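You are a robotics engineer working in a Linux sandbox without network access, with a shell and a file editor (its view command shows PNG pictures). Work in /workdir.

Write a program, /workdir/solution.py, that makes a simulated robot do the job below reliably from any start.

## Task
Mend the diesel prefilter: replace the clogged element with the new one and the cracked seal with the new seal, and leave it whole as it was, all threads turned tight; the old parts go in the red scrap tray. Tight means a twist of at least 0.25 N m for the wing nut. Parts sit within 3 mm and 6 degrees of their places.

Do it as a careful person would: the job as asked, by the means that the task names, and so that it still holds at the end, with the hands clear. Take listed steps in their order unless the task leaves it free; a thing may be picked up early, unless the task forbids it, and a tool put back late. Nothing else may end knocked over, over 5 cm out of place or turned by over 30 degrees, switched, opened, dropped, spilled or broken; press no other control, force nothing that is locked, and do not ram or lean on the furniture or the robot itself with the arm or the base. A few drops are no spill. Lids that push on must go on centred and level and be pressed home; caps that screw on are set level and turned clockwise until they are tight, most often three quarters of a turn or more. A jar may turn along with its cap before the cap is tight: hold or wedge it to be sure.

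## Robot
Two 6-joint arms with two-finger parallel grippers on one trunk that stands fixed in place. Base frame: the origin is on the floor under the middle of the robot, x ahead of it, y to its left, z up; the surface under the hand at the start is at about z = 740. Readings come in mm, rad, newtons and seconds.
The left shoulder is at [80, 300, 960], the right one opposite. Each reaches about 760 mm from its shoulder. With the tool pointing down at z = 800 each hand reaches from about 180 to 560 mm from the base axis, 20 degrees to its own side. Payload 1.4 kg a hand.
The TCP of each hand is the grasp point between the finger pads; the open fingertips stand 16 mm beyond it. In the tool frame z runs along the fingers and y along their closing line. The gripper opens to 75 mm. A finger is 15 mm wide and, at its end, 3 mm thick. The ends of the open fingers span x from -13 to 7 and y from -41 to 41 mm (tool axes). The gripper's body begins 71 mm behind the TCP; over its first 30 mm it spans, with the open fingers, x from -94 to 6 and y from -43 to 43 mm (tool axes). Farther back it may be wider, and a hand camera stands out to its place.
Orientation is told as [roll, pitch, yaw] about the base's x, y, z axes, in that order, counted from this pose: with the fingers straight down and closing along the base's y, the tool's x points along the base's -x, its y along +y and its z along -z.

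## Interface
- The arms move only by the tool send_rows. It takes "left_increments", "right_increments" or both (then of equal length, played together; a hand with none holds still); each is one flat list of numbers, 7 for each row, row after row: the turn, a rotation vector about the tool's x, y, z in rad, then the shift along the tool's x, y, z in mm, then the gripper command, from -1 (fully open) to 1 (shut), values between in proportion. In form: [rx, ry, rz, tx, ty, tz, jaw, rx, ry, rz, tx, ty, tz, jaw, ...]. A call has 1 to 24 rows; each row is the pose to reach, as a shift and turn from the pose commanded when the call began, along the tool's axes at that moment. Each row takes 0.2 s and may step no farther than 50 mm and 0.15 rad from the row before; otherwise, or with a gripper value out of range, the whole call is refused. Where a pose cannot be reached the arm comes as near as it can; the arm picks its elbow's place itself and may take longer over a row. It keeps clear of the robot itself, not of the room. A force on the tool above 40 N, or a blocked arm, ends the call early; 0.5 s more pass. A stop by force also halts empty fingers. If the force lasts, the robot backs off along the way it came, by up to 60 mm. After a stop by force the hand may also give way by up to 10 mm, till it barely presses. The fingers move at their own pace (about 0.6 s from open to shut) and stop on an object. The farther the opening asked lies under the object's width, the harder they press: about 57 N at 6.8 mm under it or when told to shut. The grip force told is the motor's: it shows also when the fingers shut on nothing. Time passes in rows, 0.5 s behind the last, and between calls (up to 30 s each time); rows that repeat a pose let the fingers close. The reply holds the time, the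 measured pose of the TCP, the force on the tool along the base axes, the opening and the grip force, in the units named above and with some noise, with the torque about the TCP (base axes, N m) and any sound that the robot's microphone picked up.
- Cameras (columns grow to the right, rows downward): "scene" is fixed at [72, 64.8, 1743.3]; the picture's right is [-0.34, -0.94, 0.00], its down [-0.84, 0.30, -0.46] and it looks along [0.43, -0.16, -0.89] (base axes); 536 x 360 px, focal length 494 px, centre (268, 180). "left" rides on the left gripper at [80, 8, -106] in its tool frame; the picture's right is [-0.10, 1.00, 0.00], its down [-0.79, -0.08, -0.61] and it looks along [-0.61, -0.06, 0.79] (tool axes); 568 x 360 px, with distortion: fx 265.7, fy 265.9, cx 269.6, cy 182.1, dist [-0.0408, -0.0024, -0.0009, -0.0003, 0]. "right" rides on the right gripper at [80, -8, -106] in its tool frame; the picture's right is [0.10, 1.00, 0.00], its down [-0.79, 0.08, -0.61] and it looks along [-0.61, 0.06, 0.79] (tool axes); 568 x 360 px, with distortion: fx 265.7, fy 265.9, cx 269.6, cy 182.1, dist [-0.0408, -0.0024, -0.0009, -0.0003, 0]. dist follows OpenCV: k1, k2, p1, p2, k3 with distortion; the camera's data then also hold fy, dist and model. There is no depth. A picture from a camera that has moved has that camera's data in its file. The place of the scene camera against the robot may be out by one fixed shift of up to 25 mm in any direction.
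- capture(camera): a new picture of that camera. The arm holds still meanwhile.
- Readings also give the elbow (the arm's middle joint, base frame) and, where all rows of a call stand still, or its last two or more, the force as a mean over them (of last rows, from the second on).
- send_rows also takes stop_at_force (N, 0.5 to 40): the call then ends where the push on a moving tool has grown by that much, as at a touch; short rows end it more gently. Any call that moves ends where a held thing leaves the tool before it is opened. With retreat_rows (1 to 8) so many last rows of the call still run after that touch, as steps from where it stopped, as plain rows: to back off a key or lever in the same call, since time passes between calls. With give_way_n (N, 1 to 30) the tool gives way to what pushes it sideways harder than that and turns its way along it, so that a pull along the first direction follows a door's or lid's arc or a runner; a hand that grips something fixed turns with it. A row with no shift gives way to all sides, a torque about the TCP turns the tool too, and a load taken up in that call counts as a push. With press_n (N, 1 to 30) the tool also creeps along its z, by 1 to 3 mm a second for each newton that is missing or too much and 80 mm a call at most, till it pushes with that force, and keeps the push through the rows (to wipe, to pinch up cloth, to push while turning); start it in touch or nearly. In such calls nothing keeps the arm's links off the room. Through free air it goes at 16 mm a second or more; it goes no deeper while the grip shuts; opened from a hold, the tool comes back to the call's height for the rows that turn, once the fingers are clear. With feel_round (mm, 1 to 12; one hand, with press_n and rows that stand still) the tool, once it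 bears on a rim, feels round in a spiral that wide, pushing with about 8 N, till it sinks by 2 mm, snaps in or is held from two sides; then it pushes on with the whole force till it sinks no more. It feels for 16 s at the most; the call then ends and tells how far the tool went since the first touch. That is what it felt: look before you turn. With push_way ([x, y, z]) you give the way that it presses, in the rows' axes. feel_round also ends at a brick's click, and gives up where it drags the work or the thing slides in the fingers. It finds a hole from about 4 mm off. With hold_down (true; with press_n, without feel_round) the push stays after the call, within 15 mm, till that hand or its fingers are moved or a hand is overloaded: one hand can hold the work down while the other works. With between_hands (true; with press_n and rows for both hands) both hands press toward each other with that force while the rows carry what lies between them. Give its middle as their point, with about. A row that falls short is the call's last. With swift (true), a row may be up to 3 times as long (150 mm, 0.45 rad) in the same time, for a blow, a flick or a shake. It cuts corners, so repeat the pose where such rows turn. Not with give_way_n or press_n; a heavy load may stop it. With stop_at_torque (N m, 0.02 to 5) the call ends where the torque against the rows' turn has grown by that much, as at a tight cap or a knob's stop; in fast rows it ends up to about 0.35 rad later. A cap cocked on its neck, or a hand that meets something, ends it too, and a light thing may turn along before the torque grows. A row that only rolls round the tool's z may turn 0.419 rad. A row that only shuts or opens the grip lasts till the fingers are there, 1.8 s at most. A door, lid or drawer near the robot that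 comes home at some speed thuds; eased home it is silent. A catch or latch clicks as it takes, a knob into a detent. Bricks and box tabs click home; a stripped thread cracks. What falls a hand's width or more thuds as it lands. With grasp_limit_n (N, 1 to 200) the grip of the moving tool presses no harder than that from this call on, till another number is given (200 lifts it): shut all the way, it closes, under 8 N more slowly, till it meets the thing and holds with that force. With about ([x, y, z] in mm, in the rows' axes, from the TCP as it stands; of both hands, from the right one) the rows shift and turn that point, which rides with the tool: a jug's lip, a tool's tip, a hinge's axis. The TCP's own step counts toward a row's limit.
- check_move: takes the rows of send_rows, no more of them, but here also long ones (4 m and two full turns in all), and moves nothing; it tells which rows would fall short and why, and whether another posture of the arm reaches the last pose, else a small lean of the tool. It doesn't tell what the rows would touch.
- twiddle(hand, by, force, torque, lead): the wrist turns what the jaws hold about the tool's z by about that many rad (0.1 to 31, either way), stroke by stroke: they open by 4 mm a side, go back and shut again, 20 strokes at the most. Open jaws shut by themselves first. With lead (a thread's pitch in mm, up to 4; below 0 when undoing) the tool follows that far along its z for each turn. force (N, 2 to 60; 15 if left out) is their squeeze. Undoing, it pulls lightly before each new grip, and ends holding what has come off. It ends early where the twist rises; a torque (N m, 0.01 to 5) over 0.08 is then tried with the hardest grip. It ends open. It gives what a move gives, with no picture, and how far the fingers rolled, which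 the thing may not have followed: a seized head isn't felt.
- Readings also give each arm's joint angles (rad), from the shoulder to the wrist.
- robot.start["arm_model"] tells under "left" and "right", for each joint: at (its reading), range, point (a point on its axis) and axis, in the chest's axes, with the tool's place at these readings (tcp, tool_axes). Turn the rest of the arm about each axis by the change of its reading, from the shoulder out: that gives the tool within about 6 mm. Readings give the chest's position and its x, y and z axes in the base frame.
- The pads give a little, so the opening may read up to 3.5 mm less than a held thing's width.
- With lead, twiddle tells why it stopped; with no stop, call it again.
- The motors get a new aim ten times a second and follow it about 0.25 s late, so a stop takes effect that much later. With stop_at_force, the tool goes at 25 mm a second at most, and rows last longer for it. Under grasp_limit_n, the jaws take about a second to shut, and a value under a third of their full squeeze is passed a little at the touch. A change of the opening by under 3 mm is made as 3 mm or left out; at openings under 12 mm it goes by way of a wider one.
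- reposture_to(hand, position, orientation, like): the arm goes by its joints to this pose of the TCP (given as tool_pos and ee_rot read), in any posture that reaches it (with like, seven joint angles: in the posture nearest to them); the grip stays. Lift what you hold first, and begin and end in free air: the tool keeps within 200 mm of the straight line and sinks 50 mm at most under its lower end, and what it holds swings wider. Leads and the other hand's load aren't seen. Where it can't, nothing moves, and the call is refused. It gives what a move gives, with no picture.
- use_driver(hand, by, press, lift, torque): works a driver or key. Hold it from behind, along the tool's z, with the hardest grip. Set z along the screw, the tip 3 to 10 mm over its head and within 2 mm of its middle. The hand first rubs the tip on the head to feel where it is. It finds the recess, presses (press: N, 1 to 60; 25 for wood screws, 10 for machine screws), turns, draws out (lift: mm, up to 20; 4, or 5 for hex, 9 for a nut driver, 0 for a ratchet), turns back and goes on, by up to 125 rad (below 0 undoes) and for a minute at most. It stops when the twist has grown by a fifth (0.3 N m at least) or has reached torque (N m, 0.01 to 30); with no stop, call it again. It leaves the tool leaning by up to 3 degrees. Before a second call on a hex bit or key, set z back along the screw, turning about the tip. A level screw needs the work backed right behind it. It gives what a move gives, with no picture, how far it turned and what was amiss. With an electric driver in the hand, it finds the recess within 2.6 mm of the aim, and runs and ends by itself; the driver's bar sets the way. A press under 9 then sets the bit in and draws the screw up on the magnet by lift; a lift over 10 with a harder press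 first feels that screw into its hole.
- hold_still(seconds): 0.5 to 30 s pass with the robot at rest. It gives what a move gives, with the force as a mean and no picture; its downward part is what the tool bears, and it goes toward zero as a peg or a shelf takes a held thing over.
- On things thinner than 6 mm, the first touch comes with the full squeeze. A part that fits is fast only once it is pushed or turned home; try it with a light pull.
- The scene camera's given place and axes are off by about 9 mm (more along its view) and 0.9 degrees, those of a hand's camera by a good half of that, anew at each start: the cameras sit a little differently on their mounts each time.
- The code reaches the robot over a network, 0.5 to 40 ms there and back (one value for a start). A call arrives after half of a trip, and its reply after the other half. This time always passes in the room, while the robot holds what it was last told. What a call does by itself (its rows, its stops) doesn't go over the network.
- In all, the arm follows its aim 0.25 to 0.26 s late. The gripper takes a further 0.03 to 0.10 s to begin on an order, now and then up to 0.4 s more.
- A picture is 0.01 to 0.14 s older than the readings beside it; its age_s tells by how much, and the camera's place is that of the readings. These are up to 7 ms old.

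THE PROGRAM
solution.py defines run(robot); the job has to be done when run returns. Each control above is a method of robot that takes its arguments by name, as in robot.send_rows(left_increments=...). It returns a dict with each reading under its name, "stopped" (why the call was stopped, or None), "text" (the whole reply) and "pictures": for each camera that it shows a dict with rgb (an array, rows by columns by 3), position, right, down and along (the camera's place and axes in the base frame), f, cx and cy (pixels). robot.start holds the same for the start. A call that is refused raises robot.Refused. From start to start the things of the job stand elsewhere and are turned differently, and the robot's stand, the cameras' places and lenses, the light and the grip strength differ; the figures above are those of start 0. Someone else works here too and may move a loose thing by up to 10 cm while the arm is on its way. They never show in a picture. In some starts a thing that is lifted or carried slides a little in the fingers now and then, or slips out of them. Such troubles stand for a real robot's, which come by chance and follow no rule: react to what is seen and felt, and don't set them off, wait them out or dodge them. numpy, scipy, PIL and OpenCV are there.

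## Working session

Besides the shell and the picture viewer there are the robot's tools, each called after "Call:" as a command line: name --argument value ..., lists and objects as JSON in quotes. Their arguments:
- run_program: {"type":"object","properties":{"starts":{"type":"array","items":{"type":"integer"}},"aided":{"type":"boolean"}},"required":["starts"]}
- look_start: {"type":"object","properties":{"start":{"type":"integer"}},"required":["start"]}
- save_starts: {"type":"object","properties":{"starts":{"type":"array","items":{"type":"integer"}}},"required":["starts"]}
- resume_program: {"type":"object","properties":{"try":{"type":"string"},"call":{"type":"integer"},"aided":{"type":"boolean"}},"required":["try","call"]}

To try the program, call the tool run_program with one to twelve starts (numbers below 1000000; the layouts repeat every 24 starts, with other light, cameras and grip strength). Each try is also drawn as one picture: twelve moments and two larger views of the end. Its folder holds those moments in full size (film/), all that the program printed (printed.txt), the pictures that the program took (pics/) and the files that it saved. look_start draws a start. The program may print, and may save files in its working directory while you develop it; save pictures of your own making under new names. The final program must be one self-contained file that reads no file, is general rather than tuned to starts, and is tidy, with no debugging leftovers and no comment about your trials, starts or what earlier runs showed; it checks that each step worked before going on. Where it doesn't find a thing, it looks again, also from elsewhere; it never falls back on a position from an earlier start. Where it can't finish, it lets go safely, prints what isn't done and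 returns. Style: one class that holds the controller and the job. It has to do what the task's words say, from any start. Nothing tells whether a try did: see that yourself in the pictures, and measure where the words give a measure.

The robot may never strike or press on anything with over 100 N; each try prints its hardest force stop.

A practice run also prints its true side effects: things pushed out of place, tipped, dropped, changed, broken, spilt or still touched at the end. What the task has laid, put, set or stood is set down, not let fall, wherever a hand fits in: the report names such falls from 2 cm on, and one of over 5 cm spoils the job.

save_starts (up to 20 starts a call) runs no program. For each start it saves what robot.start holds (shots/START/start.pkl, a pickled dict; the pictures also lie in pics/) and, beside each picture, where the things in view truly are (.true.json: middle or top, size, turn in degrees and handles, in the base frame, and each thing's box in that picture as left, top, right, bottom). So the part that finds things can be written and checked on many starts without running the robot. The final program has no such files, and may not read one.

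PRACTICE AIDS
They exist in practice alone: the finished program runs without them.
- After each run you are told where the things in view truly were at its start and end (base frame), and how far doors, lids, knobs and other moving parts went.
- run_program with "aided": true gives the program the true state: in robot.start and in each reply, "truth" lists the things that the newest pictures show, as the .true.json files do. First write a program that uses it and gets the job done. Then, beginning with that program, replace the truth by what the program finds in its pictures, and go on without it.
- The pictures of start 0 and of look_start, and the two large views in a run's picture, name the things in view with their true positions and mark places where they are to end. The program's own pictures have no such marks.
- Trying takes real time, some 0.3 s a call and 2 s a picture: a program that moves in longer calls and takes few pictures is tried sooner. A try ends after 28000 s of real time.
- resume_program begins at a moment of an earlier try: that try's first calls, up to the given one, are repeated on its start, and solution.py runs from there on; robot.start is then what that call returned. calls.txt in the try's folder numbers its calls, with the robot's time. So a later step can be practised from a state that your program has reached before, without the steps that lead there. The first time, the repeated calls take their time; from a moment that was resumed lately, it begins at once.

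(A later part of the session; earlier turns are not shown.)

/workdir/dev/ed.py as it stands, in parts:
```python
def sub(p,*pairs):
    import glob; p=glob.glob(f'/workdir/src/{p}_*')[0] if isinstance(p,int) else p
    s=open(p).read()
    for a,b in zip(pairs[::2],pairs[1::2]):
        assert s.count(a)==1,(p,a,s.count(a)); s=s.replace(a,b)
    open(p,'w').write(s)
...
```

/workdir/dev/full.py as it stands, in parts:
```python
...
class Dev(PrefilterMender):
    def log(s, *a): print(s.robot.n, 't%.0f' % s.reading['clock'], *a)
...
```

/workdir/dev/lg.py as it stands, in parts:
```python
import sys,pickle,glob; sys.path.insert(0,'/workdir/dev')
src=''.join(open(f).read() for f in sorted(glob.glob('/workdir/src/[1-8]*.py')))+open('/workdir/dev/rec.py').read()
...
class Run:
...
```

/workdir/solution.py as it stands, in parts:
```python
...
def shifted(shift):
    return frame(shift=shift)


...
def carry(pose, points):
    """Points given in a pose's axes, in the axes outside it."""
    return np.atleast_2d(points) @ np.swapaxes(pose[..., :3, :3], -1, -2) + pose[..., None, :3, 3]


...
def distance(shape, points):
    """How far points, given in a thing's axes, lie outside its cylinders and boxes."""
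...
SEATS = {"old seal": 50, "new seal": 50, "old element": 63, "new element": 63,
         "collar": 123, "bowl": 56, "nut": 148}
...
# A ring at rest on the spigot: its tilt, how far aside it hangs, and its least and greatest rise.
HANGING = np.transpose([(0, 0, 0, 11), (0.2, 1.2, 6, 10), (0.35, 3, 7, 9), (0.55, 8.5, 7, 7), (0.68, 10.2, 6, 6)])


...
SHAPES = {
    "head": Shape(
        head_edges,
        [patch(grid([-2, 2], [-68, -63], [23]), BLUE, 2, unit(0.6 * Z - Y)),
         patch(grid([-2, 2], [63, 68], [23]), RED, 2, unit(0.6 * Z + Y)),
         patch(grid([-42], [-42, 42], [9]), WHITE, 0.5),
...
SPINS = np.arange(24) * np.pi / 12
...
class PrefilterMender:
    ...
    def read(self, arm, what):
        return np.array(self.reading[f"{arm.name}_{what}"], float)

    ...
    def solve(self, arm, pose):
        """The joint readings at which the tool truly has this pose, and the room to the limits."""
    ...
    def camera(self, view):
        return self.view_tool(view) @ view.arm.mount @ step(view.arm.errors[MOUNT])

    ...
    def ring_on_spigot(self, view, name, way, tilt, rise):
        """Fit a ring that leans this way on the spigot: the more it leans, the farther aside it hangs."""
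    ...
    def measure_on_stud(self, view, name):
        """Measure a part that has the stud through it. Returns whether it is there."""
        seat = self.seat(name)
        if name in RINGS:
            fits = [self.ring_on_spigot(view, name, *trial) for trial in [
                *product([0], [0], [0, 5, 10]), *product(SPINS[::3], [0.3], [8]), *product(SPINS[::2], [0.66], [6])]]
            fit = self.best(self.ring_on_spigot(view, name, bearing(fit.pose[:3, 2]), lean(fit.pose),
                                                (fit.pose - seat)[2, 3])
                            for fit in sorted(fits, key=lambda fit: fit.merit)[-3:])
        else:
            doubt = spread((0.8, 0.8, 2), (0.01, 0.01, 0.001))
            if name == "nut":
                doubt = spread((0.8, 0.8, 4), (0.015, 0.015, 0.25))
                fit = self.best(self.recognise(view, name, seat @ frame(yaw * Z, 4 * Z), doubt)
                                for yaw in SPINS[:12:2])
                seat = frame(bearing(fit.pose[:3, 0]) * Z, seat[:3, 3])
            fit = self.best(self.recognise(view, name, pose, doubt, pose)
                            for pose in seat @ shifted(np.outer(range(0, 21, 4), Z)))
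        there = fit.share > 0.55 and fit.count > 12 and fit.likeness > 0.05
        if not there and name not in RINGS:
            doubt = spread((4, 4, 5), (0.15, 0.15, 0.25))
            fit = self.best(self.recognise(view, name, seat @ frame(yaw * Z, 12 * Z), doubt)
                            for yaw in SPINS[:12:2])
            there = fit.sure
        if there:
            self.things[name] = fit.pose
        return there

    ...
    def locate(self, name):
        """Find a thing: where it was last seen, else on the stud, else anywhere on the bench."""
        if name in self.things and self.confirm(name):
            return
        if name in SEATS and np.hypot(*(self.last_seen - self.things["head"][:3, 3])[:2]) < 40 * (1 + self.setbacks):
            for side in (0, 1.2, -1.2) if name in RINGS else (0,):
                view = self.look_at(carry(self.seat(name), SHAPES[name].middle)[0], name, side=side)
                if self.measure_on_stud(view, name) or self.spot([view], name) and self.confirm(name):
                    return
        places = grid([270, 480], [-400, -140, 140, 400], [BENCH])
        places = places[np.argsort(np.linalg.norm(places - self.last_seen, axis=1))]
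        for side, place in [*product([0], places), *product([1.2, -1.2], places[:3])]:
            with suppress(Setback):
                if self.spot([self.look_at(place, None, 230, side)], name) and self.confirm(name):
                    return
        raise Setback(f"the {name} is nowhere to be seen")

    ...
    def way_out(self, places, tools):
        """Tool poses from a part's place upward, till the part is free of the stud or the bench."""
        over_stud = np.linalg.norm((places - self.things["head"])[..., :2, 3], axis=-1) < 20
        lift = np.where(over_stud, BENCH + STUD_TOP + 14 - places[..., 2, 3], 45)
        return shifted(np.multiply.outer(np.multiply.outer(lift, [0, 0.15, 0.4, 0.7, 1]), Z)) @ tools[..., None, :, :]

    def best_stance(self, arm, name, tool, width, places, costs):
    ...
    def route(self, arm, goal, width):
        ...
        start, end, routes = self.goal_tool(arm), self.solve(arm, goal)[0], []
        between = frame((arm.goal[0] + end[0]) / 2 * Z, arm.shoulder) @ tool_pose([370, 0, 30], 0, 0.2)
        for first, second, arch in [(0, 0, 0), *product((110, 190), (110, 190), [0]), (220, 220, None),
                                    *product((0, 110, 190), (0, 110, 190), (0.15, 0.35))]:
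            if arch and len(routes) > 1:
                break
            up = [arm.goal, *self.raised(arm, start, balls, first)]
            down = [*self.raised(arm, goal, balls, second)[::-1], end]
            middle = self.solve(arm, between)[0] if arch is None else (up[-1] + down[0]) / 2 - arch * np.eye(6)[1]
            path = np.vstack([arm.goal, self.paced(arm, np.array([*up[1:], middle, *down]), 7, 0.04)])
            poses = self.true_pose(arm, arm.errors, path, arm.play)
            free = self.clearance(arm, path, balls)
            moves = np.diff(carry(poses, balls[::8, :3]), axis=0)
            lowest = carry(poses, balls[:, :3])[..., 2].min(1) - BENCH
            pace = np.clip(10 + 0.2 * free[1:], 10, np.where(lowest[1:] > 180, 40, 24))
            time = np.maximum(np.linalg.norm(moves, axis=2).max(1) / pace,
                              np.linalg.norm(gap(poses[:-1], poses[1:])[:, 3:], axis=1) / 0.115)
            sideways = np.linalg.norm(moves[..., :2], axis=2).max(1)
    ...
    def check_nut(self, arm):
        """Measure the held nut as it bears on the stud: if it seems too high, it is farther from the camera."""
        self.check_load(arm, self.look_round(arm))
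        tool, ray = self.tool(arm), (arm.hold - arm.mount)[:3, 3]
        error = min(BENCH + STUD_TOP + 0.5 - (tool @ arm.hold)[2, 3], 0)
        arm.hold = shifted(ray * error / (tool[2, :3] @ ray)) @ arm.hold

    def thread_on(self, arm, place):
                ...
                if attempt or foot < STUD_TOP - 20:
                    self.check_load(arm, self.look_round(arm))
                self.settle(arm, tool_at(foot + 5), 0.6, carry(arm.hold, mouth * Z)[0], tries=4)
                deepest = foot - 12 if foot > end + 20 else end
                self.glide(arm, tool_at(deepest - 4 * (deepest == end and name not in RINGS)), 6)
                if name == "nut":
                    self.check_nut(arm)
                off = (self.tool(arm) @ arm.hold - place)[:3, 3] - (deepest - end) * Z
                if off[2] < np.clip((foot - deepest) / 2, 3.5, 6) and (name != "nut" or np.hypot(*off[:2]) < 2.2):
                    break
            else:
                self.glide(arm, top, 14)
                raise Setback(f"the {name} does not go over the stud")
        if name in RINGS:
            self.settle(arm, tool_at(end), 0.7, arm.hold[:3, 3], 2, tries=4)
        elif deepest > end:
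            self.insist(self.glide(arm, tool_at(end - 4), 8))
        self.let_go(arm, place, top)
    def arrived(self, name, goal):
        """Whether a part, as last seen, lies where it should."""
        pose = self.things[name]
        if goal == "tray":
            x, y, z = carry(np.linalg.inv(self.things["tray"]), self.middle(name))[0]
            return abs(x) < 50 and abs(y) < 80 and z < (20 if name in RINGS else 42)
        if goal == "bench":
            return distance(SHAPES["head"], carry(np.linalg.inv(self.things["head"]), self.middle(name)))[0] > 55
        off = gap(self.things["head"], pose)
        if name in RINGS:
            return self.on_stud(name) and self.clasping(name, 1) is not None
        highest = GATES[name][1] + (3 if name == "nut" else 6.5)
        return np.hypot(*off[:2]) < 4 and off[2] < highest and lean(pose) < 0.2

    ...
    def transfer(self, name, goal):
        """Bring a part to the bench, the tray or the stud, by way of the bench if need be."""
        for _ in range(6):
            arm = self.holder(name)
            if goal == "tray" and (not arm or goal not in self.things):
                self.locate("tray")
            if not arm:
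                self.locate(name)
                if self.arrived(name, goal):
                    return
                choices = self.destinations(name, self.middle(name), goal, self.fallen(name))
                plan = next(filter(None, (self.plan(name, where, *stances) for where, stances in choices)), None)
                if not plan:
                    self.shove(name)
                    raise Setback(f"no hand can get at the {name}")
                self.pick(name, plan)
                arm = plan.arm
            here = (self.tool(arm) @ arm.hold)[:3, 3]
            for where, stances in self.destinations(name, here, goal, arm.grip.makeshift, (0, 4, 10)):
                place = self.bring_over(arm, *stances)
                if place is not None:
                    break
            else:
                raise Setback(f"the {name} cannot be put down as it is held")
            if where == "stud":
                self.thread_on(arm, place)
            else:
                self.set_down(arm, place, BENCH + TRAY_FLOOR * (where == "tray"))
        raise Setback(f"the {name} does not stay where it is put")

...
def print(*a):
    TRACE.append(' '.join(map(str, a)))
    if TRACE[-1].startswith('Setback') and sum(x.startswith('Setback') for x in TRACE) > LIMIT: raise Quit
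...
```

```bash
cd /workdir && cat dev/ed.py && python - <<'E'
import sys; sys.path.insert(0,'/workdir/dev')
from ed import *
sub(25,'''HANGING = np.transpose([(0, 0, 0, 11), (0.2, 1.2, 6, 10), (0.35, 3, 7, 9), (0.55, 8.5, 7, 7), (0.68, 10.2, 6, 6)])''',
'''HANGING = np.transpose([(0, 0, 0, 11), (0.2, 1.2, 6, 10), (0.35, 3, 7, 9), (0.55, 8.5, 7, 7),
                        (0.68, 10.2, 6, 6)])''')
sub(45,'''            fits = [self.ring_on_spigot(view, name, *trial) for trial in [
                *product([0], [0], [0, 5, 10]), *product(SPINS[::3], [0.3], [8]), *product(SPINS[::2], [0.66], [6])]]
''','''            trials = [*product([0], [0], [0, 5, 10]), *product(SPINS[::3], [0.3], [8]),
                      *product(SPINS[::2], [0.66], [6])]
            fits = [self.ring_on_spigot(view, name, *trial) for trial in trials]
''')
sub(45,'''        if name in SEATS and np.hypot(*(self.last_seen - self.things["head"][:3, 3])[:2]) < 40 * (1 + self.setbacks):
''','''        from_stud = np.hypot(*(self.last_seen - self.middle("head"))[:2])
        if name in SEATS and from_stud < 40 * (1 + self.setbacks):
''')
sub(50,'''        return shifted(np.multiply.outer(np.multiply.outer(lift, [0, 0.15, 0.4, 0.7, 1]), Z)) @ tools[..., None, :, :]
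''','''        heights = np.multiply.outer(lift, [0, 0.15, 0.4, 0.7, 1])
        return shifted(heights[..., None] * Z) @ tools[..., None, :, :]
''')
sub(50,'''            middle = self.solve(arm, between)[0] if arch is None else (up[-1] + down[0]) / 2 - arch * np.eye(6)[1]
''','''            if arch is None:
                middle = self.solve(arm, between)[0]
            else:
                middle = (up[-1] + down[0]) / 2 - arch * np.eye(6)[1]
''')
sub(60,'''"""Measure the held nut as it bears on the stud: if it seems too high, it is farther from the camera."""''',
'''"""Measure the held nut as it bears on the stud: if it seems too high, it is farther away."""''')
sub(60,'''                if off[2] < np.clip((foot - deepest) / 2, 3.5, 6) and (name != "nut" or np.hypot(*off[:2]) < 2.2):
''','''                centred = name != "nut" or np.hypot(*off[:2]) < 2.2
                if centred and off[2] < np.clip((foot - deepest) / 2, 3.5, 6):
''')
sub(60,'''            return distance(SHAPES["head"], carry(np.linalg.inv(self.things["head"]), self.middle(name)))[0] > 55
''','''            middle = carry(np.linalg.inv(self.things["head"]), self.middle(name))
            return distance(SHAPES["head"], middle)[0] > 55
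''')
sub(60,'''                plan = next(filter(None, (self.plan(name, where, *stances) for where, stances in choices)), None)
''','''                plans = (self.plan(name, where, *stances) for where, stances in choices)
                plan = next(filter(None, plans), None)
''')
E
cat src/[1-9]*.py > solution.py; python -m py_compile solution.py; python - <<'E'
import re
s=open('/workdir/solution.py').read()
print(len(s.splitlines()), [s[:m.start()].count('\n') for m in re.finditer(r'\n\n\n\n',s)], [s[:m.start()].count('\n') for m in re.finditer(r'[^\n]\n    # -----',s)], [s[:m.start()].count('\n') for m in re.finditer(r' +\n',s)])
E
tail -8 solution.py; grep -n -B3 -A1 '# -----' solution.py | head -120
```

```text
def sub(p,*pairs):
    import glob; p=glob.glob(f'/workdir/src/{p}_*')[0] if isinstance(p,int) else p
    s=open(p).read()
    for a,b in zip(pairs[::2],pairs[1::2]):
        assert s.count(a)==1,(p,a,s.count(a)); s=s.replace(a,b)
    open(p,'w').write(s)
def cut(p,a,b,new):
    import glob; p=glob.glob(f'/workdir/src/{p}_*')[0] if isinstance(p,int) else p
    s=open(p).read(); i=s.index(a); j=s.index(b,i+1) if b else len(s); open(p,'w').write(s[:i]+new+s[j:])
2173 [92] [] []
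            del steps[0]
        if not self.persist(self.clear_away):
            self.persist(self.bail_out)
        print("Not done: " + "; ".join(what for what, *_ in steps) if steps else "The filter is mended.")


def run(robot):
    PrefilterMender(robot).mend()
22-X, Y, Z = np.eye(3)
23-
24-
25:# ---------------------------------------------------------------- poses
26-
--
94-
95-
96-
97:# ---------------------------------------------------------------- shapes
98-# An edge is a row of ten numbers: point, direction, and the change in red, green, blue and
--
232-                 patch(circle(radius + 5, height, 9), colour, -weight / 2, Z)]
233-
234-
235:# ---------------------------------------------------------------- the gripper
236-
--
273-                 grid([5, 25, 45, 65], [-10, 10], [-123], [7]), grid([85], [-14, 14], [-120], [20])]
274-
275-
276:# ---------------------------------------------------------------- the things
277-# Each thing's origin is in the middle of its foot, with z up as it stands in the filter.
--
473-}
474-
475-
476:# ---------------------------------------------------------------- the grips
477-
--
559-    """A step did not work out and has to be done again."""
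560-
561-
562:# ---------------------------------------------------------------- the arms' errors
563-# What is estimated for each arm, as slices of one vector, and how well it is known beforehand.
--
588-        self.things, self.surveys, self.last_seen, self.setbacks = {}, [], None, 0
589-        self.random = np.random.default_rng(0)
590-
591:    # ------------------------------------------------------------ kinematics
592-
--
690-        spare = np.minimum(joints - arm.limits[0], arm.limits[1] - joints).min(-1)
691-        return joints, np.minimum(np.minimum(spare, joints[..., 2] - 0.3), room)
692-
693:    # ------------------------------------------------------------ moving
694-
--
826-        self.send(arm, np.tile(arm.goal, (rows, 1)), width, **options)
827-        return self.opening(arm)
828-
829:    # ------------------------------------------------------------ seeing
830-
--
1010-            mean, cloud = best[:10].mean(0), np.cov(best.T) + 0.002 * doubt
1011-        return pose @ step(mean)
1012-
1013:    # ------------------------------------------------------------ calibrating
1014-
--
1106-        return self.things["head"] @ shifted(SEATS[name] * Z)
1107-
1108-
1109:    # ------------------------------------------------------------ finding
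1110-
--
1353-                    return
1354-        raise Setback(f"the {name} is nowhere to be seen")
1355-
1356:    # ------------------------------------------------------------ planning
1357-
--
1623-        if stopped:
1624-            raise Setback(f"a move was stopped: {stopped}")
1625-
1626:    # ------------------------------------------------------------ picking and placing
1627-
--
1835-                self.set_down(arm, place, BENCH + TRAY_FLOOR * (where == "tray"))
1836-        raise Setback(f"the {name} does not stay where it is put")
1837-
1838:    # ------------------------------------------------------------ the job
1839-
```

```bash
cd /workdir && python - <<'E'
for p in ('src/10_head.py','src/40_vision.py'):
    s=open(p).read().rstrip('\n')+'\n'; open(p,'w').write(s)
E
cat src/[1-9]*.py > solution.py; python -m py_compile solution.py; sed -n '90,98p;1103,1110p' solution.py; cp -r src src_081; md5sum solution.py
```

```text
def grid(*axes):
    return np.stack(np.meshgrid(*axes, indexing="ij"), -1).reshape(-1, len(axes)).astype(float)


# ---------------------------------------------------------------- shapes
# An edge is a row of ten numbers: point, direction, and the change in red, green, blue and
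# saturation that is expected when it is crossed from left to right (all zero: any change).

    def seat(self, name):
        return self.things["head"] @ shifted(SEATS[name] * Z)

    # ------------------------------------------------------------ finding

    def recognise(self, view, name, pose, doubt, start=None):
        """Fit a thing that is expected near a pose, first by its colours and then by its edges."""
b316b0fed83f203ebda6cf3fd19c7cab  solution.py
```

Call:
run_program --starts '[300,301,302,303,304,305,306,307,308,309,310,311]' --aided false

```text
start 300: the program ran to its end; ended at 993 s after 571 calls; force stops 0; side effects: none; picture: runs/081_start300/film.png
truly, at the start (base frame, mm): new seal middle [456.0, -384.0, 755.0], turned -124.0 degrees; new element middle [504.0, -156.0, 770.0], turned -99.0 degrees; element collar middle [400.0, -150.0, 872.0], turned -90.0 degrees; filter bowl middle [400.0, -150.0, 842.0], turned -90.0 degrees; wing nut middle [400.0, -150.0, 899.0], turned -90.0 degrees; clogged element middle [400.0, -150.0, 833.0], turned -90.0 degrees; cracked seal middle [400.0, -150.0, 793.0], turned -90.0 degrees; scrap top [400.0, 120.0, 744.0], turned -90.0 degrees; seal rest middle [456.0, -384.0, 746.0], turned -124.0 degrees; red scrap tray middle [400.0, 120.0, 755.0], turned -90.0 degrees; leaflet middle [683.0, -221.0, 873.0], turned -90.0 degrees
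truly, at the end (base frame, mm): new seal middle [400.0, -150.0, 793.0], turned -75.0 degrees; new element middle [400.0, -150.0, 833.0], turned 112.0 degrees; element collar middle [400.0, -150.0, 872.0], turned -91.0 degrees; filter bowl middle [401.0, -150.0, 842.0], turned -90.0 degrees; wing nut middle [400.0, -150.0, 900.0], turned 64.0 degrees; clogged element middle [401.0, 73.0, 774.0], turned 74.0 degrees; cracked seal middle [419.0, 166.0, 747.0], turned -74.0 degrees; scrap top [400.0, 120.0, 744.0], turned -90.0 degrees; seal rest middle [456.0, -384.0, 746.0], turned -124.0 degrees; red scrap tray middle [400.0, 120.0, 755.0], turned -90.0 degrees
Setback: the old seal has slipped out of the fingers
The filter is mended.

start 301: the program ran to its end; ended at 906 s after 528 calls; force stops 0; side effects: none; picture: runs/081_start301/film.png
truly, at the start (base frame, mm): new seal middle [286.0, -172.0, 755.0], turned -57.0 degrees; new element middle [225.0, -47.0, 770.0], turned -166.0 degrees; filter bowl middle [400.0, 50.0, 842.0], turned -90.0 degrees; wing nut middle [400.0, 50.0, 899.0], turned -90.0 degrees; clogged element middle [400.0, 50.0, 833.0], turned -90.0 degrees; cracked seal middle [400.0, 50.0, 793.0], turned -90.0 degrees; scrap top [400.0, 320.0, 744.0], turned -90.0 degrees; red scrap tray middle [400.0, 320.0, 755.0], turned -90.0 degrees; seal rest middle [286.0, -172.0, 746.0], turned -57.0 degrees; leaflet middle [597.0, 75.0, 873.0], turned -84.0 degrees
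truly, at the end (base frame, mm): new seal middle [400.0, 50.0, 793.0], turned -106.0 degrees; new element middle [400.0, 50.0, 833.0], turned -106.0 degrees; filter bowl middle [401.0, 50.0, 842.0], turned -94.0 degrees; wing nut middle [400.0, 50.0, 900.0], turned -111.0 degrees; clogged element middle [400.0, 272.0, 774.0], turned 102.0 degrees; cracked seal middle [406.0, 344.0, 747.0], turned -5.0 degrees; scrap top [400.0, 320.0, 744.0], turned -90.0 degrees; red scrap tray middle [400.0, 320.0, 755.0], turned -90.0 degrees; seal rest middle [285.0, -173.0, 746.0], turned -56.0 degrees
The filter is mended.

start 302: the program ran to its end; ended at 877 s after 499 calls; force stops 0; side effects: none; picture: runs/081_start302/film.png
truly, at the start (base frame, mm): new seal middle [273.0, -70.0, 755.0], turned -122.0 degrees; new element middle [521.0, 61.0, 770.0], turned -180.0 degrees; element collar middle [450.0, 50.0, 872.0], turned -90.0 degrees; filter bowl middle [450.0, 50.0, 842.0], turned -90.0 degrees; wing nut middle [450.0, 50.0, 899.0], turned -90.0 degrees; clogged element middle [450.0, 50.0, 833.0], turned -90.0 degrees; cracked seal middle [450.0, 50.0, 793.0], turned -90.0 degrees; scrap top [450.0, 320.0, 744.0], turned -90.0 degrees; red scrap tray middle [450.0, 320.0, 755.0], turned -90.0 degrees; seal rest middle [273.0, -70.0, 746.0], turned -122.0 degrees; leaflet middle [720.0, 34.0, 873.0], turned -109.0 degrees
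truly, at the end (base frame, mm): new seal middle [450.0, 50.0, 793.0], turned 177.0 degrees; new element middle [450.0, 50.0, 833.0], turned -179.0 degrees; element collar middle [450.0, 50.0, 872.0], turned -89.0 degrees; filter bowl middle [450.0, 50.0, 842.0], turned -90.0 degrees; wing nut middle [450.0, 50.0, 900.0], turned 2.0 degrees; clogged element middle [452.0, 366.0, 774.0], turned -59.0 degrees; cracked seal middle [449.0, 296.0, 747.0], turned -49.0 degrees; scrap top [450.0, 320.0, 744.0], turned -90.0 degrees; red scrap tray middle [450.0, 320.0, 755.0], turned -90.0 degrees; seal rest middle [274.0, -70.0, 746.0], turned -122.0 degrees
The filter is mended.

start 303: the program ran to its end; ended at 879 s after 501 calls; force stops 0; side effects: none; picture: runs/081_start303/film.png
truly, at the start (base frame, mm): new seal middle [350.0, -163.0, 755.0], turned -80.0 degrees; new element middle [306.0, -49.0, 770.0], turned -173.0 degrees; filter bowl middle [400.0, 50.0, 842.0], turned -90.0 degrees; wing nut middle [400.0, 50.0, 899.0], turned -90.0 degrees; clogged element middle [400.0, 50.0, 833.0], turned -90.0 degrees; cracked seal middle [400.0, 50.0, 793.0], turned -90.0 degrees; scrap top [400.0, 320.0, 744.0], turned -90.0 degrees; red scrap tray middle [400.0, 320.0, 755.0], turned -90.0 degrees; seal rest middle [350.0, -163.0, 746.0], turned -80.0 degrees; leaflet middle [673.0, 10.0, 873.0], turned -86.0 degrees
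truly, at the end (base frame, mm): new seal middle [400.0, 50.0, 793.0], turned -51.0 degrees; new element middle [400.0, 49.0, 833.0], turned 159.0 degrees; filter bowl middle [400.0, 49.0, 842.0], turned 137.0 degrees; wing nut middle [400.0, 50.0, 900.0], turned 137.0 degrees; clogged element middle [401.0, 273.0, 774.0], turned 107.0 degrees; cracked seal middle [402.0, 345.0, 747.0], turned -55.0 degrees; scrap top [400.0, 320.0, 744.0], turned -90.0 degrees; red scrap tray middle [400.0, 320.0, 755.0], turned -90.0 degrees; seal rest middle [351.0, -163.0, 746.0], turned -81.0 degrees
Setback: the collar or something near it has moved
The filter is mended.

start 304: the program ran to its end; ended at 890 s after 513 calls; force stops 0; side effects: none; picture: runs/081_start304/film.png
truly, at the start (base frame, mm): new seal middle [362.0, -267.0, 755.0], turned -73.0 degrees; new element middle [391.0, -376.0, 770.0], turned 51.0 degrees; element collar middle [400.0, -100.0, 872.0], turned -90.0 degrees; filter bowl middle [400.0, -100.0, 842.0], turned -90.0 degrees; wing nut middle [400.0, -100.0, 899.0], turned -90.0 degrees; clogged element middle [400.0, -100.0, 833.0], turned -90.0 degrees; cracked seal middle [400.0, -100.0, 793.0], turned -90.0 degrees; scrap top [400.0, 170.0, 744.0], turned -90.0 degrees; seal rest middle [362.0, -267.0, 746.0], turned -73.0 degrees; red scrap tray middle [400.0, 170.0, 755.0], turned -90.0 degrees; leaflet middle [626.0, 26.0, 873.0], turned -86.0 degrees
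truly, at the end (base frame, mm): new seal middle [400.0, -100.0, 793.0], turned -72.0 degrees; new element middle [400.0, -101.0, 833.0], turned -78.0 degrees; element collar middle [400.0, -100.0, 872.0], turned -107.0 degrees; filter bowl middle [401.0, -100.0, 842.0], turned -16.0 degrees; wing nut middle [400.0, -100.0, 900.0], turned -153.0 degrees; clogged element middle [400.0, 123.0, 774.0], turned 149.0 degrees; cracked seal middle [401.0, 219.0, 747.0], turned 85.0 degrees; scrap top [400.0, 170.0, 744.0], turned -90.0 degrees; seal rest middle [362.0, -266.0, 746.0], turned -73.0 degrees; red scrap tray middle [400.0, 170.0, 755.0], turned -90.0 degrees
Setback: the new element or something near it has moved
The filter is mended.

start 305: the program ran to its end; ended at 1196 s after 684 calls; force stops 0; side effects: none; picture: runs/081_start305/film.png
truly, at the start (base frame, mm): new seal middle [458.0, -102.0, 755.0], turned -60.0 degrees; new element middle [476.0, -238.0, 770.0], turned 29.0 degrees; element collar middle [450.0, 50.0, 872.0], turned -90.0 degrees; filter bowl middle [450.0, 50.0, 842.0], turned -90.0 degrees; wing nut middle [450.0, 50.0, 899.0], turned -90.0 degrees; clogged element middle [450.0, 50.0, 833.0], turned -90.0 degrees; cracked seal middle [450.0, 50.0, 793.0], turned -90.0 degrees; scrap top [450.0, 320.0, 744.0], turned -90.0 degrees; red scrap tray middle [450.0, 320.0, 755.0], turned -90.0 degrees; seal rest middle [458.0, -102.0, 746.0], turned -60.0 degrees; leaflet middle [672.0, 172.0, 873.0], turned -94.0 degrees
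truly, at the end (base frame, mm): new seal middle [450.0, 50.0, 793.0], turned -126.0 degrees; new element middle [450.0, 50.0, 833.0], turned 30.0 degrees; element collar middle [450.0, 50.0, 872.0], turned -88.0 degrees; filter bowl middle [450.0, 50.0, 842.0], turned 140.0 degrees; wing nut middle [450.0, 50.0, 900.0], turned 3.0 degrees; clogged element middle [450.0, 366.0, 774.0], turned 169.0 degrees; cracked seal middle [470.0, 274.0, 747.0], turned -29.0 degrees; scrap top [450.0, 320.0, 744.0], turned -90.0 degrees; red scrap tray middle [450.0, 320.0, 755.0], turned -90.0 degrees; seal rest middle [459.0, -102.0, 746.0], turned -60.0 degrees
Setback: the old seal has slipped out of the fingers
Setback: the old seal has slipped out of the fingers
The filter is mended.

start 306: the program ran to its end; ended at 951 s after 564 calls; force stops 0; side effects: none; picture: runs/081_start306/film.png
truly, at the start (base frame, mm): new seal middle [325.0, -272.0, 755.0], turned -82.0 degrees; new element middle [485.0, -180.0, 770.0], turned -84.0 degrees; element collar middle [400.0, -100.0, 872.0], turned -90.0 degrees; filter bowl middle [400.0, -100.0, 842.0], turned -90.0 degrees; wing nut middle [400.0, -100.0, 899.0], turned -90.0 degrees; clogged element middle [400.0, -100.0, 833.0], turned -90.0 degrees; cracked seal middle [400.0, -100.0, 793.0], turned -90.0 degrees; scrap top [400.0, 170.0, 744.0], turned -90.0 degrees; seal rest middle [325.0, -272.0, 746.0], turned -82.0 degrees; red scrap tray middle [400.0, 170.0, 755.0], turned -90.0 degrees; leaflet middle [688.0, 8.0, 873.0], turned -93.0 degrees
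truly, at the end (base frame, mm): new seal middle [400.0, -100.0, 793.0], turned 98.0 degrees; new element middle [400.0, -100.0, 833.0], turned 135.0 degrees; element collar middle [400.0, -100.0, 872.0], turned -91.0 degrees; filter bowl middle [400.0, -100.0, 842.0], turned -91.0 degrees; wing nut middle [400.0, -100.0, 900.0], turned 53.0 degrees; clogged element middle [400.0, 124.0, 774.0], turned -75.0 degrees; cracked seal middle [404.0, 217.0, 747.0], turned 98.0 degrees; scrap top [400.0, 170.0, 744.0], turned -90.0 degrees; seal rest middle [325.0, -272.0, 746.0], turned -82.0 degrees; red scrap tray middle [400.0, 170.0, 755.0], turned -90.0 degrees
Setback: the new element or something near it has moved
Setback: the nut does not go over the stud
The filter is mended.

start 307: the program ran to its end; ended at 871 s after 508 calls; force stops 0; side effects: none; picture: runs/081_start307/film.png
truly, at the start (base frame, mm): new seal middle [260.0, -319.0, 755.0], turned -128.0 degrees; new element middle [434.0, -241.0, 770.0], turned -156.0 degrees; filter bowl middle [350.0, -100.0, 842.0], turned -90.0 degrees; wing nut middle [350.0, -100.0, 899.0], turned -90.0 degrees; clogged element middle [350.0, -100.0, 833.0], turned -90.0 degrees; cracked seal middle [350.0, -100.0, 793.0], turned -90.0 degrees; scrap top [350.0, 170.0, 744.0], turned -90.0 degrees; red scrap tray middle [350.0, 170.0, 755.0], turned -90.0 degrees; seal rest middle [260.0, -319.0, 746.0], turned -128.0 degrees; leaflet middle [625.0, -68.0, 873.0], turned -76.0 degrees
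truly, at the end (base frame, mm): new seal middle [350.0, -100.0, 793.0], turned -157.0 degrees; new element middle [350.0, -100.0, 833.0], turned 69.0 degrees; element collar middle [350.0, -100.0, 872.0], turned -90.0 degrees; filter bowl middle [351.0, -100.0, 842.0], turned -88.0 degrees; wing nut middle [350.0, -100.0, 900.0], turned 62.0 degrees; clogged element middle [349.0, 122.0, 774.0], turned -59.0 degrees; cracked seal middle [350.0, 195.0, 747.0], turned -119.0 degrees; scrap top [350.0, 170.0, 744.0], turned -90.0 degrees; seal rest middle [260.0, -318.0, 746.0], turned -129.0 degrees; red scrap tray middle [350.0, 170.0, 755.0], turned -90.0 degrees
The filter is mended.

start 308: the program ran to its end; ended at 868 s after 494 calls; force stops 0; side effects: none; picture: runs/081_start308/film.png
truly, at the start (base frame, mm): new seal middle [401.0, -141.0, 755.0], turned -78.0 degrees; new element middle [482.0, -78.0, 770.0], turned 61.0 degrees; filter bowl middle [400.0, 50.0, 842.0], turned -90.0 degrees; wing nut middle [400.0, 50.0, 899.0], turned -90.0 degrees; clogged element middle [400.0, 50.0, 833.0], turned -90.0 degrees; cracked seal middle [400.0, 50.0, 793.0], turned -90.0 degrees; scrap top [400.0, 320.0, 744.0], turned -90.0 degrees; red scrap tray middle [400.0, 320.0, 755.0], turned -90.0 degrees; seal rest middle [401.0, -141.0, 746.0], turned -78.0 degrees; leaflet middle [677.0, 72.0, 873.0], turned -94.0 degrees
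truly, at the end (base frame, mm): new seal middle [400.0, 50.0, 793.0], turned -68.0 degrees; new element middle [400.0, 50.0, 833.0], turned -59.0 degrees; element collar middle [400.0, 50.0, 872.0], turned -91.0 degrees; filter bowl middle [401.0, 50.0, 842.0], turned -92.0 degrees; wing nut middle [400.0, 50.0, 900.0], turned 155.0 degrees; clogged element middle [400.0, 368.0, 774.0], turned -61.0 degrees; cracked seal middle [400.0, 296.0, 747.0], turned -82.0 degrees; scrap top [400.0, 320.0, 744.0], turned -90.0 degrees; red scrap tray middle [400.0, 320.0, 755.0], turned -90.0 degrees; seal rest middle [400.0, -141.0, 746.0], turned -78.0 degrees
The filter is mended.

start 309: the program ran to its end; ended at 892 s after 507 calls; force stops 0; side effects: none; picture: runs/081_start309/film.png
truly, at the start (base frame, mm): new seal middle [323.0, -180.0, 755.0], turned -51.0 degrees; new element middle [521.0, -103.0, 770.0], turned -171.0 degrees; element collar middle [450.0, -50.0, 872.0], turned -90.0 degrees; filter bowl middle [450.0, -50.0, 842.0], turned -90.0 degrees; wing nut middle [450.0, -50.0, 899.0], turned -90.0 degrees; clogged element middle [450.0, -50.0, 833.0], turned -90.0 degrees; cracked seal middle [450.0, -50.0, 793.0], turned -90.0 degrees; scrap top [450.0, 220.0, 744.0], turned -90.0 degrees; red scrap tray middle [450.0, 220.0, 755.0], turned -90.0 degrees; seal rest middle [323.0, -180.0, 746.0], turned -51.0 degrees; leaflet middle [673.0, -9.0, 873.0], turned -87.0 degrees
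truly, at the end (base frame, mm): new seal middle [450.0, -50.0, 793.0], turned -69.0 degrees; new element middle [451.0, -50.0, 833.0], turned 53.0 degrees; element collar middle [450.0, -50.0, 872.0], turned -47.0 degrees; filter bowl middle [450.0, -50.0, 842.0], turned -92.0 degrees; wing nut middle [450.0, -50.0, 900.0], turned -154.0 degrees; clogged element middle [456.0, 266.0, 774.0], turned -3.0 degrees; cracked seal middle [454.0, 169.0, 747.0], turned 163.0 degrees; scrap top [450.0, 220.0, 744.0], turned -90.0 degrees; seal rest middle [323.0, -180.0, 746.0], turned -51.0 degrees; red scrap tray middle [450.0, 220.0, 755.0], turned -90.0 degrees
Setback: the collar or something near it has moved
The filter is mended.

start 310: the program ran to its end; ended at 915 s after 526 calls; force stops 0; side effects: none; picture: runs/081_start310/film.png
truly, at the start (base frame, mm): new seal middle [299.0, -80.0, 755.0], turned -85.0 degrees; new element middle [386.0, -62.0, 770.0], turned 20.0 degrees; filter bowl middle [400.0, 50.0, 842.0], turned -90.0 degrees; wing nut middle [400.0, 50.0, 899.0], turned -90.0 degrees; clogged element middle [400.0, 50.0, 833.0], turned -90.0 degrees; cracked seal middle [400.0, 50.0, 793.0], turned -90.0 degrees; scrap top [400.0, 320.0, 744.0], turned -90.0 degrees; red scrap tray middle [400.0, 320.0, 755.0], turned -90.0 degrees; seal rest middle [299.0, -80.0, 746.0], turned -85.0 degrees; leaflet middle [670.0, -60.0, 873.0], turned -81.0 degrees
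truly, at the end (base frame, mm): new seal middle [400.0, 50.0, 793.0], turned 142.0 degrees; new element middle [400.0, 50.0, 833.0], turned -115.0 degrees; element collar middle [400.0, 49.0, 872.0], turned 133.0 degrees; filter bowl middle [400.0, 50.0, 842.0], turned -93.0 degrees; wing nut middle [400.0, 50.0, 900.0], turned -2.0 degrees; clogged element middle [401.0, 368.0, 774.0], turned -63.0 degrees; cracked seal middle [402.0, 298.0, 747.0], turned -88.0 degrees; scrap top [400.0, 320.0, 744.0], turned -90.0 degrees; red scrap tray middle [400.0, 320.0, 755.0], turned -90.0 degrees; seal rest middle [299.0, -80.0, 746.0], turned -85.0 degrees
The filter is mended.

start 311: the program ran to its end; ended at 930 s after 531 calls; force stops 0; side effects: none; picture: runs/081_start311/film.png
truly, at the start (base frame, mm): new seal middle [434.0, -236.0, 755.0], turned -71.0 degrees; new element middle [529.0, -236.0, 770.0], turned 93.0 degrees; filter bowl middle [400.0, -50.0, 842.0], turned -90.0 degrees; wing nut middle [400.0, -50.0, 899.0], turned -90.0 degrees; clogged element middle [400.0, -50.0, 833.0], turned -90.0 degrees; cracked seal middle [400.0, -50.0, 793.0], turned -90.0 degrees; scrap top [400.0, 220.0, 744.0], turned -90.0 degrees; seal rest middle [434.0, -236.0, 746.0], turned -71.0 degrees; red scrap tray middle [400.0, 220.0, 755.0], turned -90.0 degrees; leaflet middle [697.0, -74.0, 873.0], turned -100.0 degrees
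truly, at the end (base frame, mm): new seal middle [400.0, -50.0, 793.0], turned -50.0 degrees; new element middle [401.0, -50.0, 833.0], turned 111.0 degrees; element collar middle [401.0, -50.0, 872.0], turned -72.0 degrees; filter bowl middle [401.0, -50.0, 842.0], turned -90.0 degrees; wing nut middle [400.0, -50.0, 900.0], turned -143.0 degrees; clogged element middle [401.0, 267.0, 774.0], turned 165.0 degrees; cracked seal middle [402.0, 197.0, 747.0], turned -37.0 degrees; scrap top [400.0, 220.0, 744.0], turned -90.0 degrees; seal rest middle [435.0, -234.0, 746.0], turned -70.0 degrees; red scrap tray middle [400.0, 220.0, 755.0], turned -90.0 degrees
Setback: the new element or something near it has moved
The filter is mended.
```

```bash
cd /workdir; ls runs/081_start305; tail -32 runs/081_start305/calls.txt | cut -c1-220; for d in runs/081_*; do echo $d $(grep -c -i torque $d/calls.txt); done
```

```text
calls.txt
film
film.png
pics
printed.txt
solution.py
653 1142.5 s send_rows
654 1150.3 s send_rows
655 1154.0 s send_rows
656 1159.6 s send_rows
657 1161.0 s send_rows
658 1161.9 s send_rows
659 1164.1 s send_rows
660 1164.9 s send_rows
661 1164.9 s capture
662 1167.7 s send_rows
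663 1169.1 s send_rows
664 1169.8 s send_rows
665 1171.5 s send_rows
666 1175.3 s send_rows
667 1176.4 s send_rows
668 1177.4 s send_rows
669 1179.8 s send_rows
670 1180.6 s send_rows
671 1180.6 s capture
672 1185.3 s send_rows
673 1186.0 s send_rows
674 1186.1 s capture
675 1187.7 s send_rows
676 1188.4 s send_rows
677 1188.5 s capture
678 1190.0 s send_rows
679 1190.8 s send_rows
680 1190.8 s capture
681 1192.5 s send_rows
682 1193.2 s send_rows
683 1193.3 s capture
684 1196.0 s send_rows
runs/081_start300 0
runs/081_start301 0
runs/081_start302 0
runs/081_start303 0
runs/081_start304 0
runs/081_start305 0
runs/081_start306 0
runs/081_start307 0
runs/081_start308 0
runs/081_start309 0
runs/081_start310 0
runs/081_start311 0
```

View /workdir/runs/081_start303/film.png

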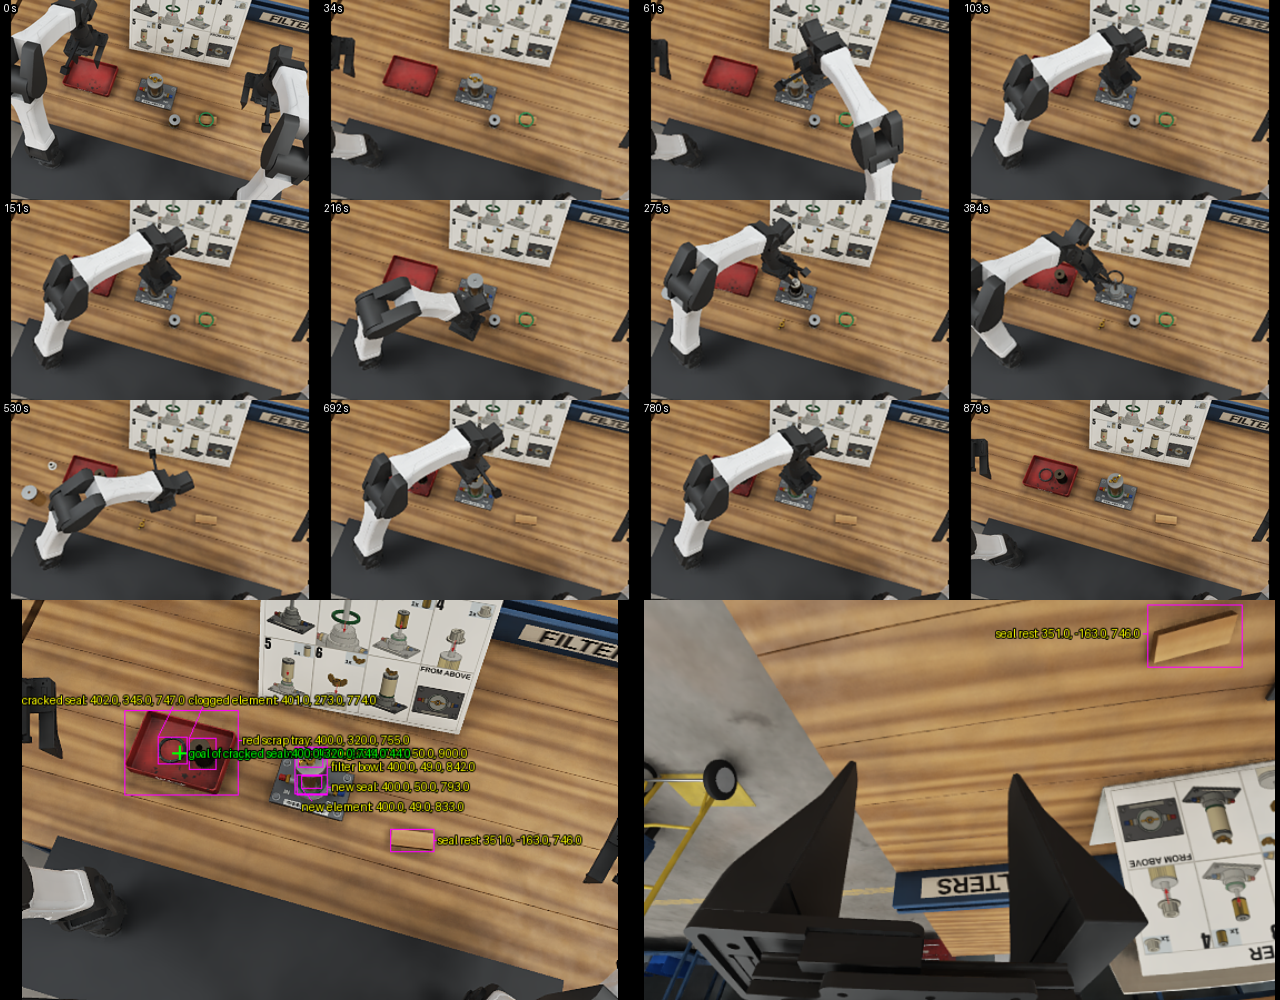

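```bash
cd /workdir/dev && cat lg.py rec.py | head -90; cat > /tmp/tq.py <<'E'
import sys,glob,os,gc; sys.path.insert(0,'/workdir/dev')
from lg import *
for d in sorted(glob.glob('/workdir/runs/080_*')):
    r=Run(os.path.basename(d)); out=[]
    for i,(m,k,o) in enumerate(r.log):
        if k.get('stop_at_torque',0)>0.2:
            h='left' if 'left_increments' in k else 'right'
            p=r.log[i-1][2]
            out.append(f"ask {k['stop_at_torque']:.2f} Mz {p[h+'_wrist_torque'][2]:.2f}->{o[h+'_wrist_torque'][2]:.2f} turned {np.degrees(o[h+'_ee_rot'][2]-p[h+'_ee_rot'][2]):.1f} [{(o['stopped'] or '')[:60]}]")
    print(d[-3:],' | '.join(out)); del r; gc.collect()
E
python /tmp/tq.py
```

```text
import sys,pickle,glob; sys.path.insert(0,'/workdir/dev')
src=''.join(open(f).read() for f in sorted(glob.glob('/workdir/src/[1-8]*.py')))+open('/workdir/dev/rec.py').read()
import os; open(f'/tmp/cs{os.getpid()}','w').write(src); os.replace(f'/tmp/cs{os.getpid()}','/tmp/cur_sol.py'); sys.path.insert(0,'/tmp')
from cur_sol import *
from mont import mont
class Run:
    def __init__(s,name):
        s.D=load_log(glob.glob(f'/workdir/runs/{name}*/log.pkl')[0]); s.n0=s.D['n']-len(s.D['log'])+1
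    def call(s,n): return s.D['log'][n-s.n0]
    def job(s,n): return restore({k:v for k,v in s.D['states'][n].items() if k!='surveys'}|{'reading':{k:v for k,v in s.D['states'][n]['reading'].items() if k!='pictures'}},None)
    def caps(s): return [n for n in range(s.n0+1,s.D['n']+1) if s.call(n)[0]=='capture']
    def truth(s,n):
        t={}
        for m in range(s.n0,n+1):
            for x in s.call(m)[2].get('truth') or []: t[x['name']]=x
        return t
    def view(s,n,after=True):
        j=s.job(n if after else n-1); name,k,o=s.call(n); j.robot=SimpleNamespace(capture=lambda **k:o)
        return j,j.look(j.arms[HANDS.index(k['camera'])])
def up(v,s): return cv2.resize(np.clip(np.asarray(v.lens['rgb'],np.float32)*v.arm.gain,0,255).astype(np.uint8),None,fx=s,fy=s,interpolation=cv2.INTER_CUBIC)
def px(j,v,P): return j.project(v,carry(np.linalg.inv(j.camera(v)),P))
def dots(im,uv,s,col=(0,255,0),r=1):
    for u in np.atleast_2d(uv):
        if np.all(np.abs(u)<2000): cv2.circle(im,tuple(np.round(((u+.5)*s-.5)*16).astype(int).tolist()),int(r*16),col,-1,cv2.LINE_AA,4)
def crop(im,c,s,w,h=None,tag=None):
    h=h or w; c=np.ravel(c)
    M=np.float32([[1,0,-round(c[0]*s-w/2)],[0,1,-round(c[1]*s-h/2)]]); im=np.ascontiguousarray(cv2.warpAffine(im,M,(w,h))[::-1,::-1])
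    if tag is not None: cv2.putText(im,str(tag),(3,13),0,.45,(0,0,0),3); cv2.putText(im,str(tag),(3,13),0,.45,(255,255,0),1)
    return im
def sheet(ims,cols=4): mont(ims,'/tmp/m.png',cols,rot=False)
def ray(j,v,uv):
    p=v.lens; K=np.array([[p['f'],0,p['cx']-.5],[0,p['fy'],p['cy']-.5],[0,0,1]])
    n=cv2.undistortPoints(np.asarray(uv,float).reshape(-1,1,2),K,np.array(p['dist'],float)).reshape(-1,2); C=j.camera(v)
    return C[:3,3],np.c_[n,np.ones(len(n))]@C[:3,:3].T
def rectify(j,v,origin,ex,ey,w,h,s):
    g=grid(np.arange(h*s),np.arange(w*s)); P=np.asarray(origin,float)+np.outer(g[:,1]/s,ex)+np.outer(g[:,0]/s,ey)
    return cv2.remap(up(v,1),np.float32(px(j,v,P)).reshape(int(h*s),int(w*s),2),None,cv2.INTER_CUBIC)
TN={'new seal':'new seal','new element':'new element','collar':'element collar','bowl':'filter bowl','nut':'wing nut','old element':'clogged element','old seal':'cracked seal','rest':'seal rest','tray':'red scrap tray','leaflet':'leaflet'}
HT={'new seal':6,'old seal':6,'new element':60,'old element':60,'collar':19,'bowl':92,'nut':23,'rest':12,'tray':30,'leaflet':265}
def tpose(j,t,name,fc=None):
    t=t[TN[name]]; H=j.things['head']; c=np.round(H[:2,3]/50)*50 if fc is None else np.array(fc[:2])
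    return H@frame(Z*np.radians(t['yaw']+90),[*(t['centre'][:2]-c),sum(t['foot_top_z'])/2-BENCH-HT[name]/2])

# ---- development only
import pickle, time, copy, traceback, os
np.set_printoptions(precision=2, suppress=True, linewidth=170)
import copyreg; copyreg.pickle(Grip, lambda g: (SimpleNamespace, (), dict(vars(g))))
class Rec:
    def __init__(s, robot):
        s.r = robot; s.start = robot.start; s.Refused = robot.Refused; s.log = [('start', {}, robot.start)]; s.n = 0; s.truth = {}; s.job = None; s.states = {}
        s.take(robot.start)
    def take(s, o):
        for t in o.get('truth') or []: s.truth[t['name']] = t
    def __getattr__(s, name):
        def f(**k):
            if s.job is not None: s.states[s.n] = snapshot(s.job)
            o = getattr(s.r, name)(**k); s.n += 1; s.log.append((name, k, o)); s.take(o); return o
        return f
    def save(s):
        s.states[s.n] = snapshot(s.job)
        b = pickle.dumps(dict(log=s.log, states=s.states, n=s.n))
        for i in range(0, len(b), 30000000): open('log.pkl' + ('.%02d' % (i // 30000000) if i else ''), 'wb').write(b[i:i + 30000000])
def load_log(path):
    import glob
    return pickle.loads(b''.join(open(f, 'rb').read() for f in sorted(glob.glob(path + '*'))))
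def snapshot(job):
    d = {k: copy.copy(v) for k, v in vars(job).items() if k not in ('robot', 'reading', 'arms', 'random')}
    d['arms'] = [SimpleNamespace(**{k: copy.copy(v) if isinstance(v, (list, dict)) else v for k, v in vars(a).items()}) for a in job.arms]
    d.pop('_f', 0)
    d['reading'] = job.reading; d['random'] = copy.deepcopy(job.random)
    return d
def restore(state, robot, cls=None):
    job = object.__new__(cls or PrefilterMender); vars(job).update(copy.deepcopy(state)); job.robot = robot
    for v in getattr(job, 'surveys', []): v.arm = job.arms[HANDS.index(v.arm.name)]
    return job
def begin(robot, run=None, call=None, cls=None):
    rec = Rec(robot)
    if run:
        D = load_log(f'/workdir/runs/{run}/log.pkl'); job = restore(D['states'][call], rec, cls); rec.n = call
        for c in D['log'][:len(D['log']) - (D['n'] - call)]: rec.take(c[2])
    else: job = (cls or PrefilterMender)(rec)
    rec.job = job
    return job
def show(job, arm, tag=''):
    l = job.reading; h = arm.name; T = job.tool(arm); rel = T[:3, 3] - (job.things['head'][:3, 3] if 'head' in job.things else 0)
    extra = [x for x in l['text'].split('\n') if not x.startswith(('left_', 'right_', 'chest', 'left joints', 'right joints', 'clock', 'stopped', 'stops so'))]
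    lag = job.goal_tool(arm)[:3, 3] - T[:3, 3]
    print(job.robot.n, tag, f"t={l['clock']}", 'rel', rel.round(1), 'lag', lag.round(1), 'hd %.0f' % np.degrees(wrap(bearing(T[:3, 1]) - np.pi / 2)), 'F', l[h + '_force'], 'Tz', l[h + '_wrist_torque'][2], 'open', l[h + '_opening'], l[h + '_finger_force'], (l['stopped'] or '')[:110], extra or '')
def tr(job, *names):
    for n in names:Traceback (most recent call last):
  File "/tmp/tq.py", line 5, in <module>
    for i,(m,k,o) in enumerate(r.log):
                               ^^^^^
AttributeError: 'Run' object has no attribute 'log'
```

```bash
cd /workdir/dev && sed -i "s/r\.log/r.D['log']/g" /tmp/tq.py && python /tmp/tq.py
```

```text
241 ask 0.47 Mz -0.02->0.08 turned -30.9 [] | ask 0.47 Mz 0.04->-0.04 turned -7.5 [stopped in row 9 (right hand): the torque grew by the amount]
249 ask 0.47 Mz -0.02->0.03 turned -6.7 [stopped in row 7 (right hand): the torque grew by the amount]
250 ask 0.50 Mz 0.00->-0.08 turned -8.0 [stopped in row 9 (right hand): the torque grew by the amount]
251 ask 0.50 Mz -0.01->-0.08 turned -3.7 [stopped in row 5 (right hand): the torque grew by the amount]
252 ask 0.50 Mz -0.01->0.02 turned -6.4 [stopped in row 8 (right hand): the torque grew by the amount]
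253 ask 0.50 Mz 0.03->-0.04 turned -7.4 [stopped in row 8 (left hand): the torque grew by the amount ]
254 ask 0.50 Mz 0.02->0.06 turned -1.1 [stopped in row 3 (left hand): the torque grew by the amount ]
255 ask 0.50 Mz -0.02->-0.01 turned -2.0 [stopped in row 3 (left hand): the torque grew by the amount ]
256 ask 0.50 Mz 0.07->-0.04 turned -9.9 [stopped in row 11 (right hand): the torque grew by the amoun]
257 ask 0.41 Mz -0.05->-0.08 turned -4.0 [stopped in row 6 (left hand): the torque grew by the amount ]
258 ask 0.50 Mz 0.07->-0.02 turned -9.5 [stopped in row 10 (right hand): the torque grew by the amoun]
259 ask 0.47 Mz 0.06->-0.06 turned -4.7 [stopped in row 6 (right hand): the torque grew by the amount]
```

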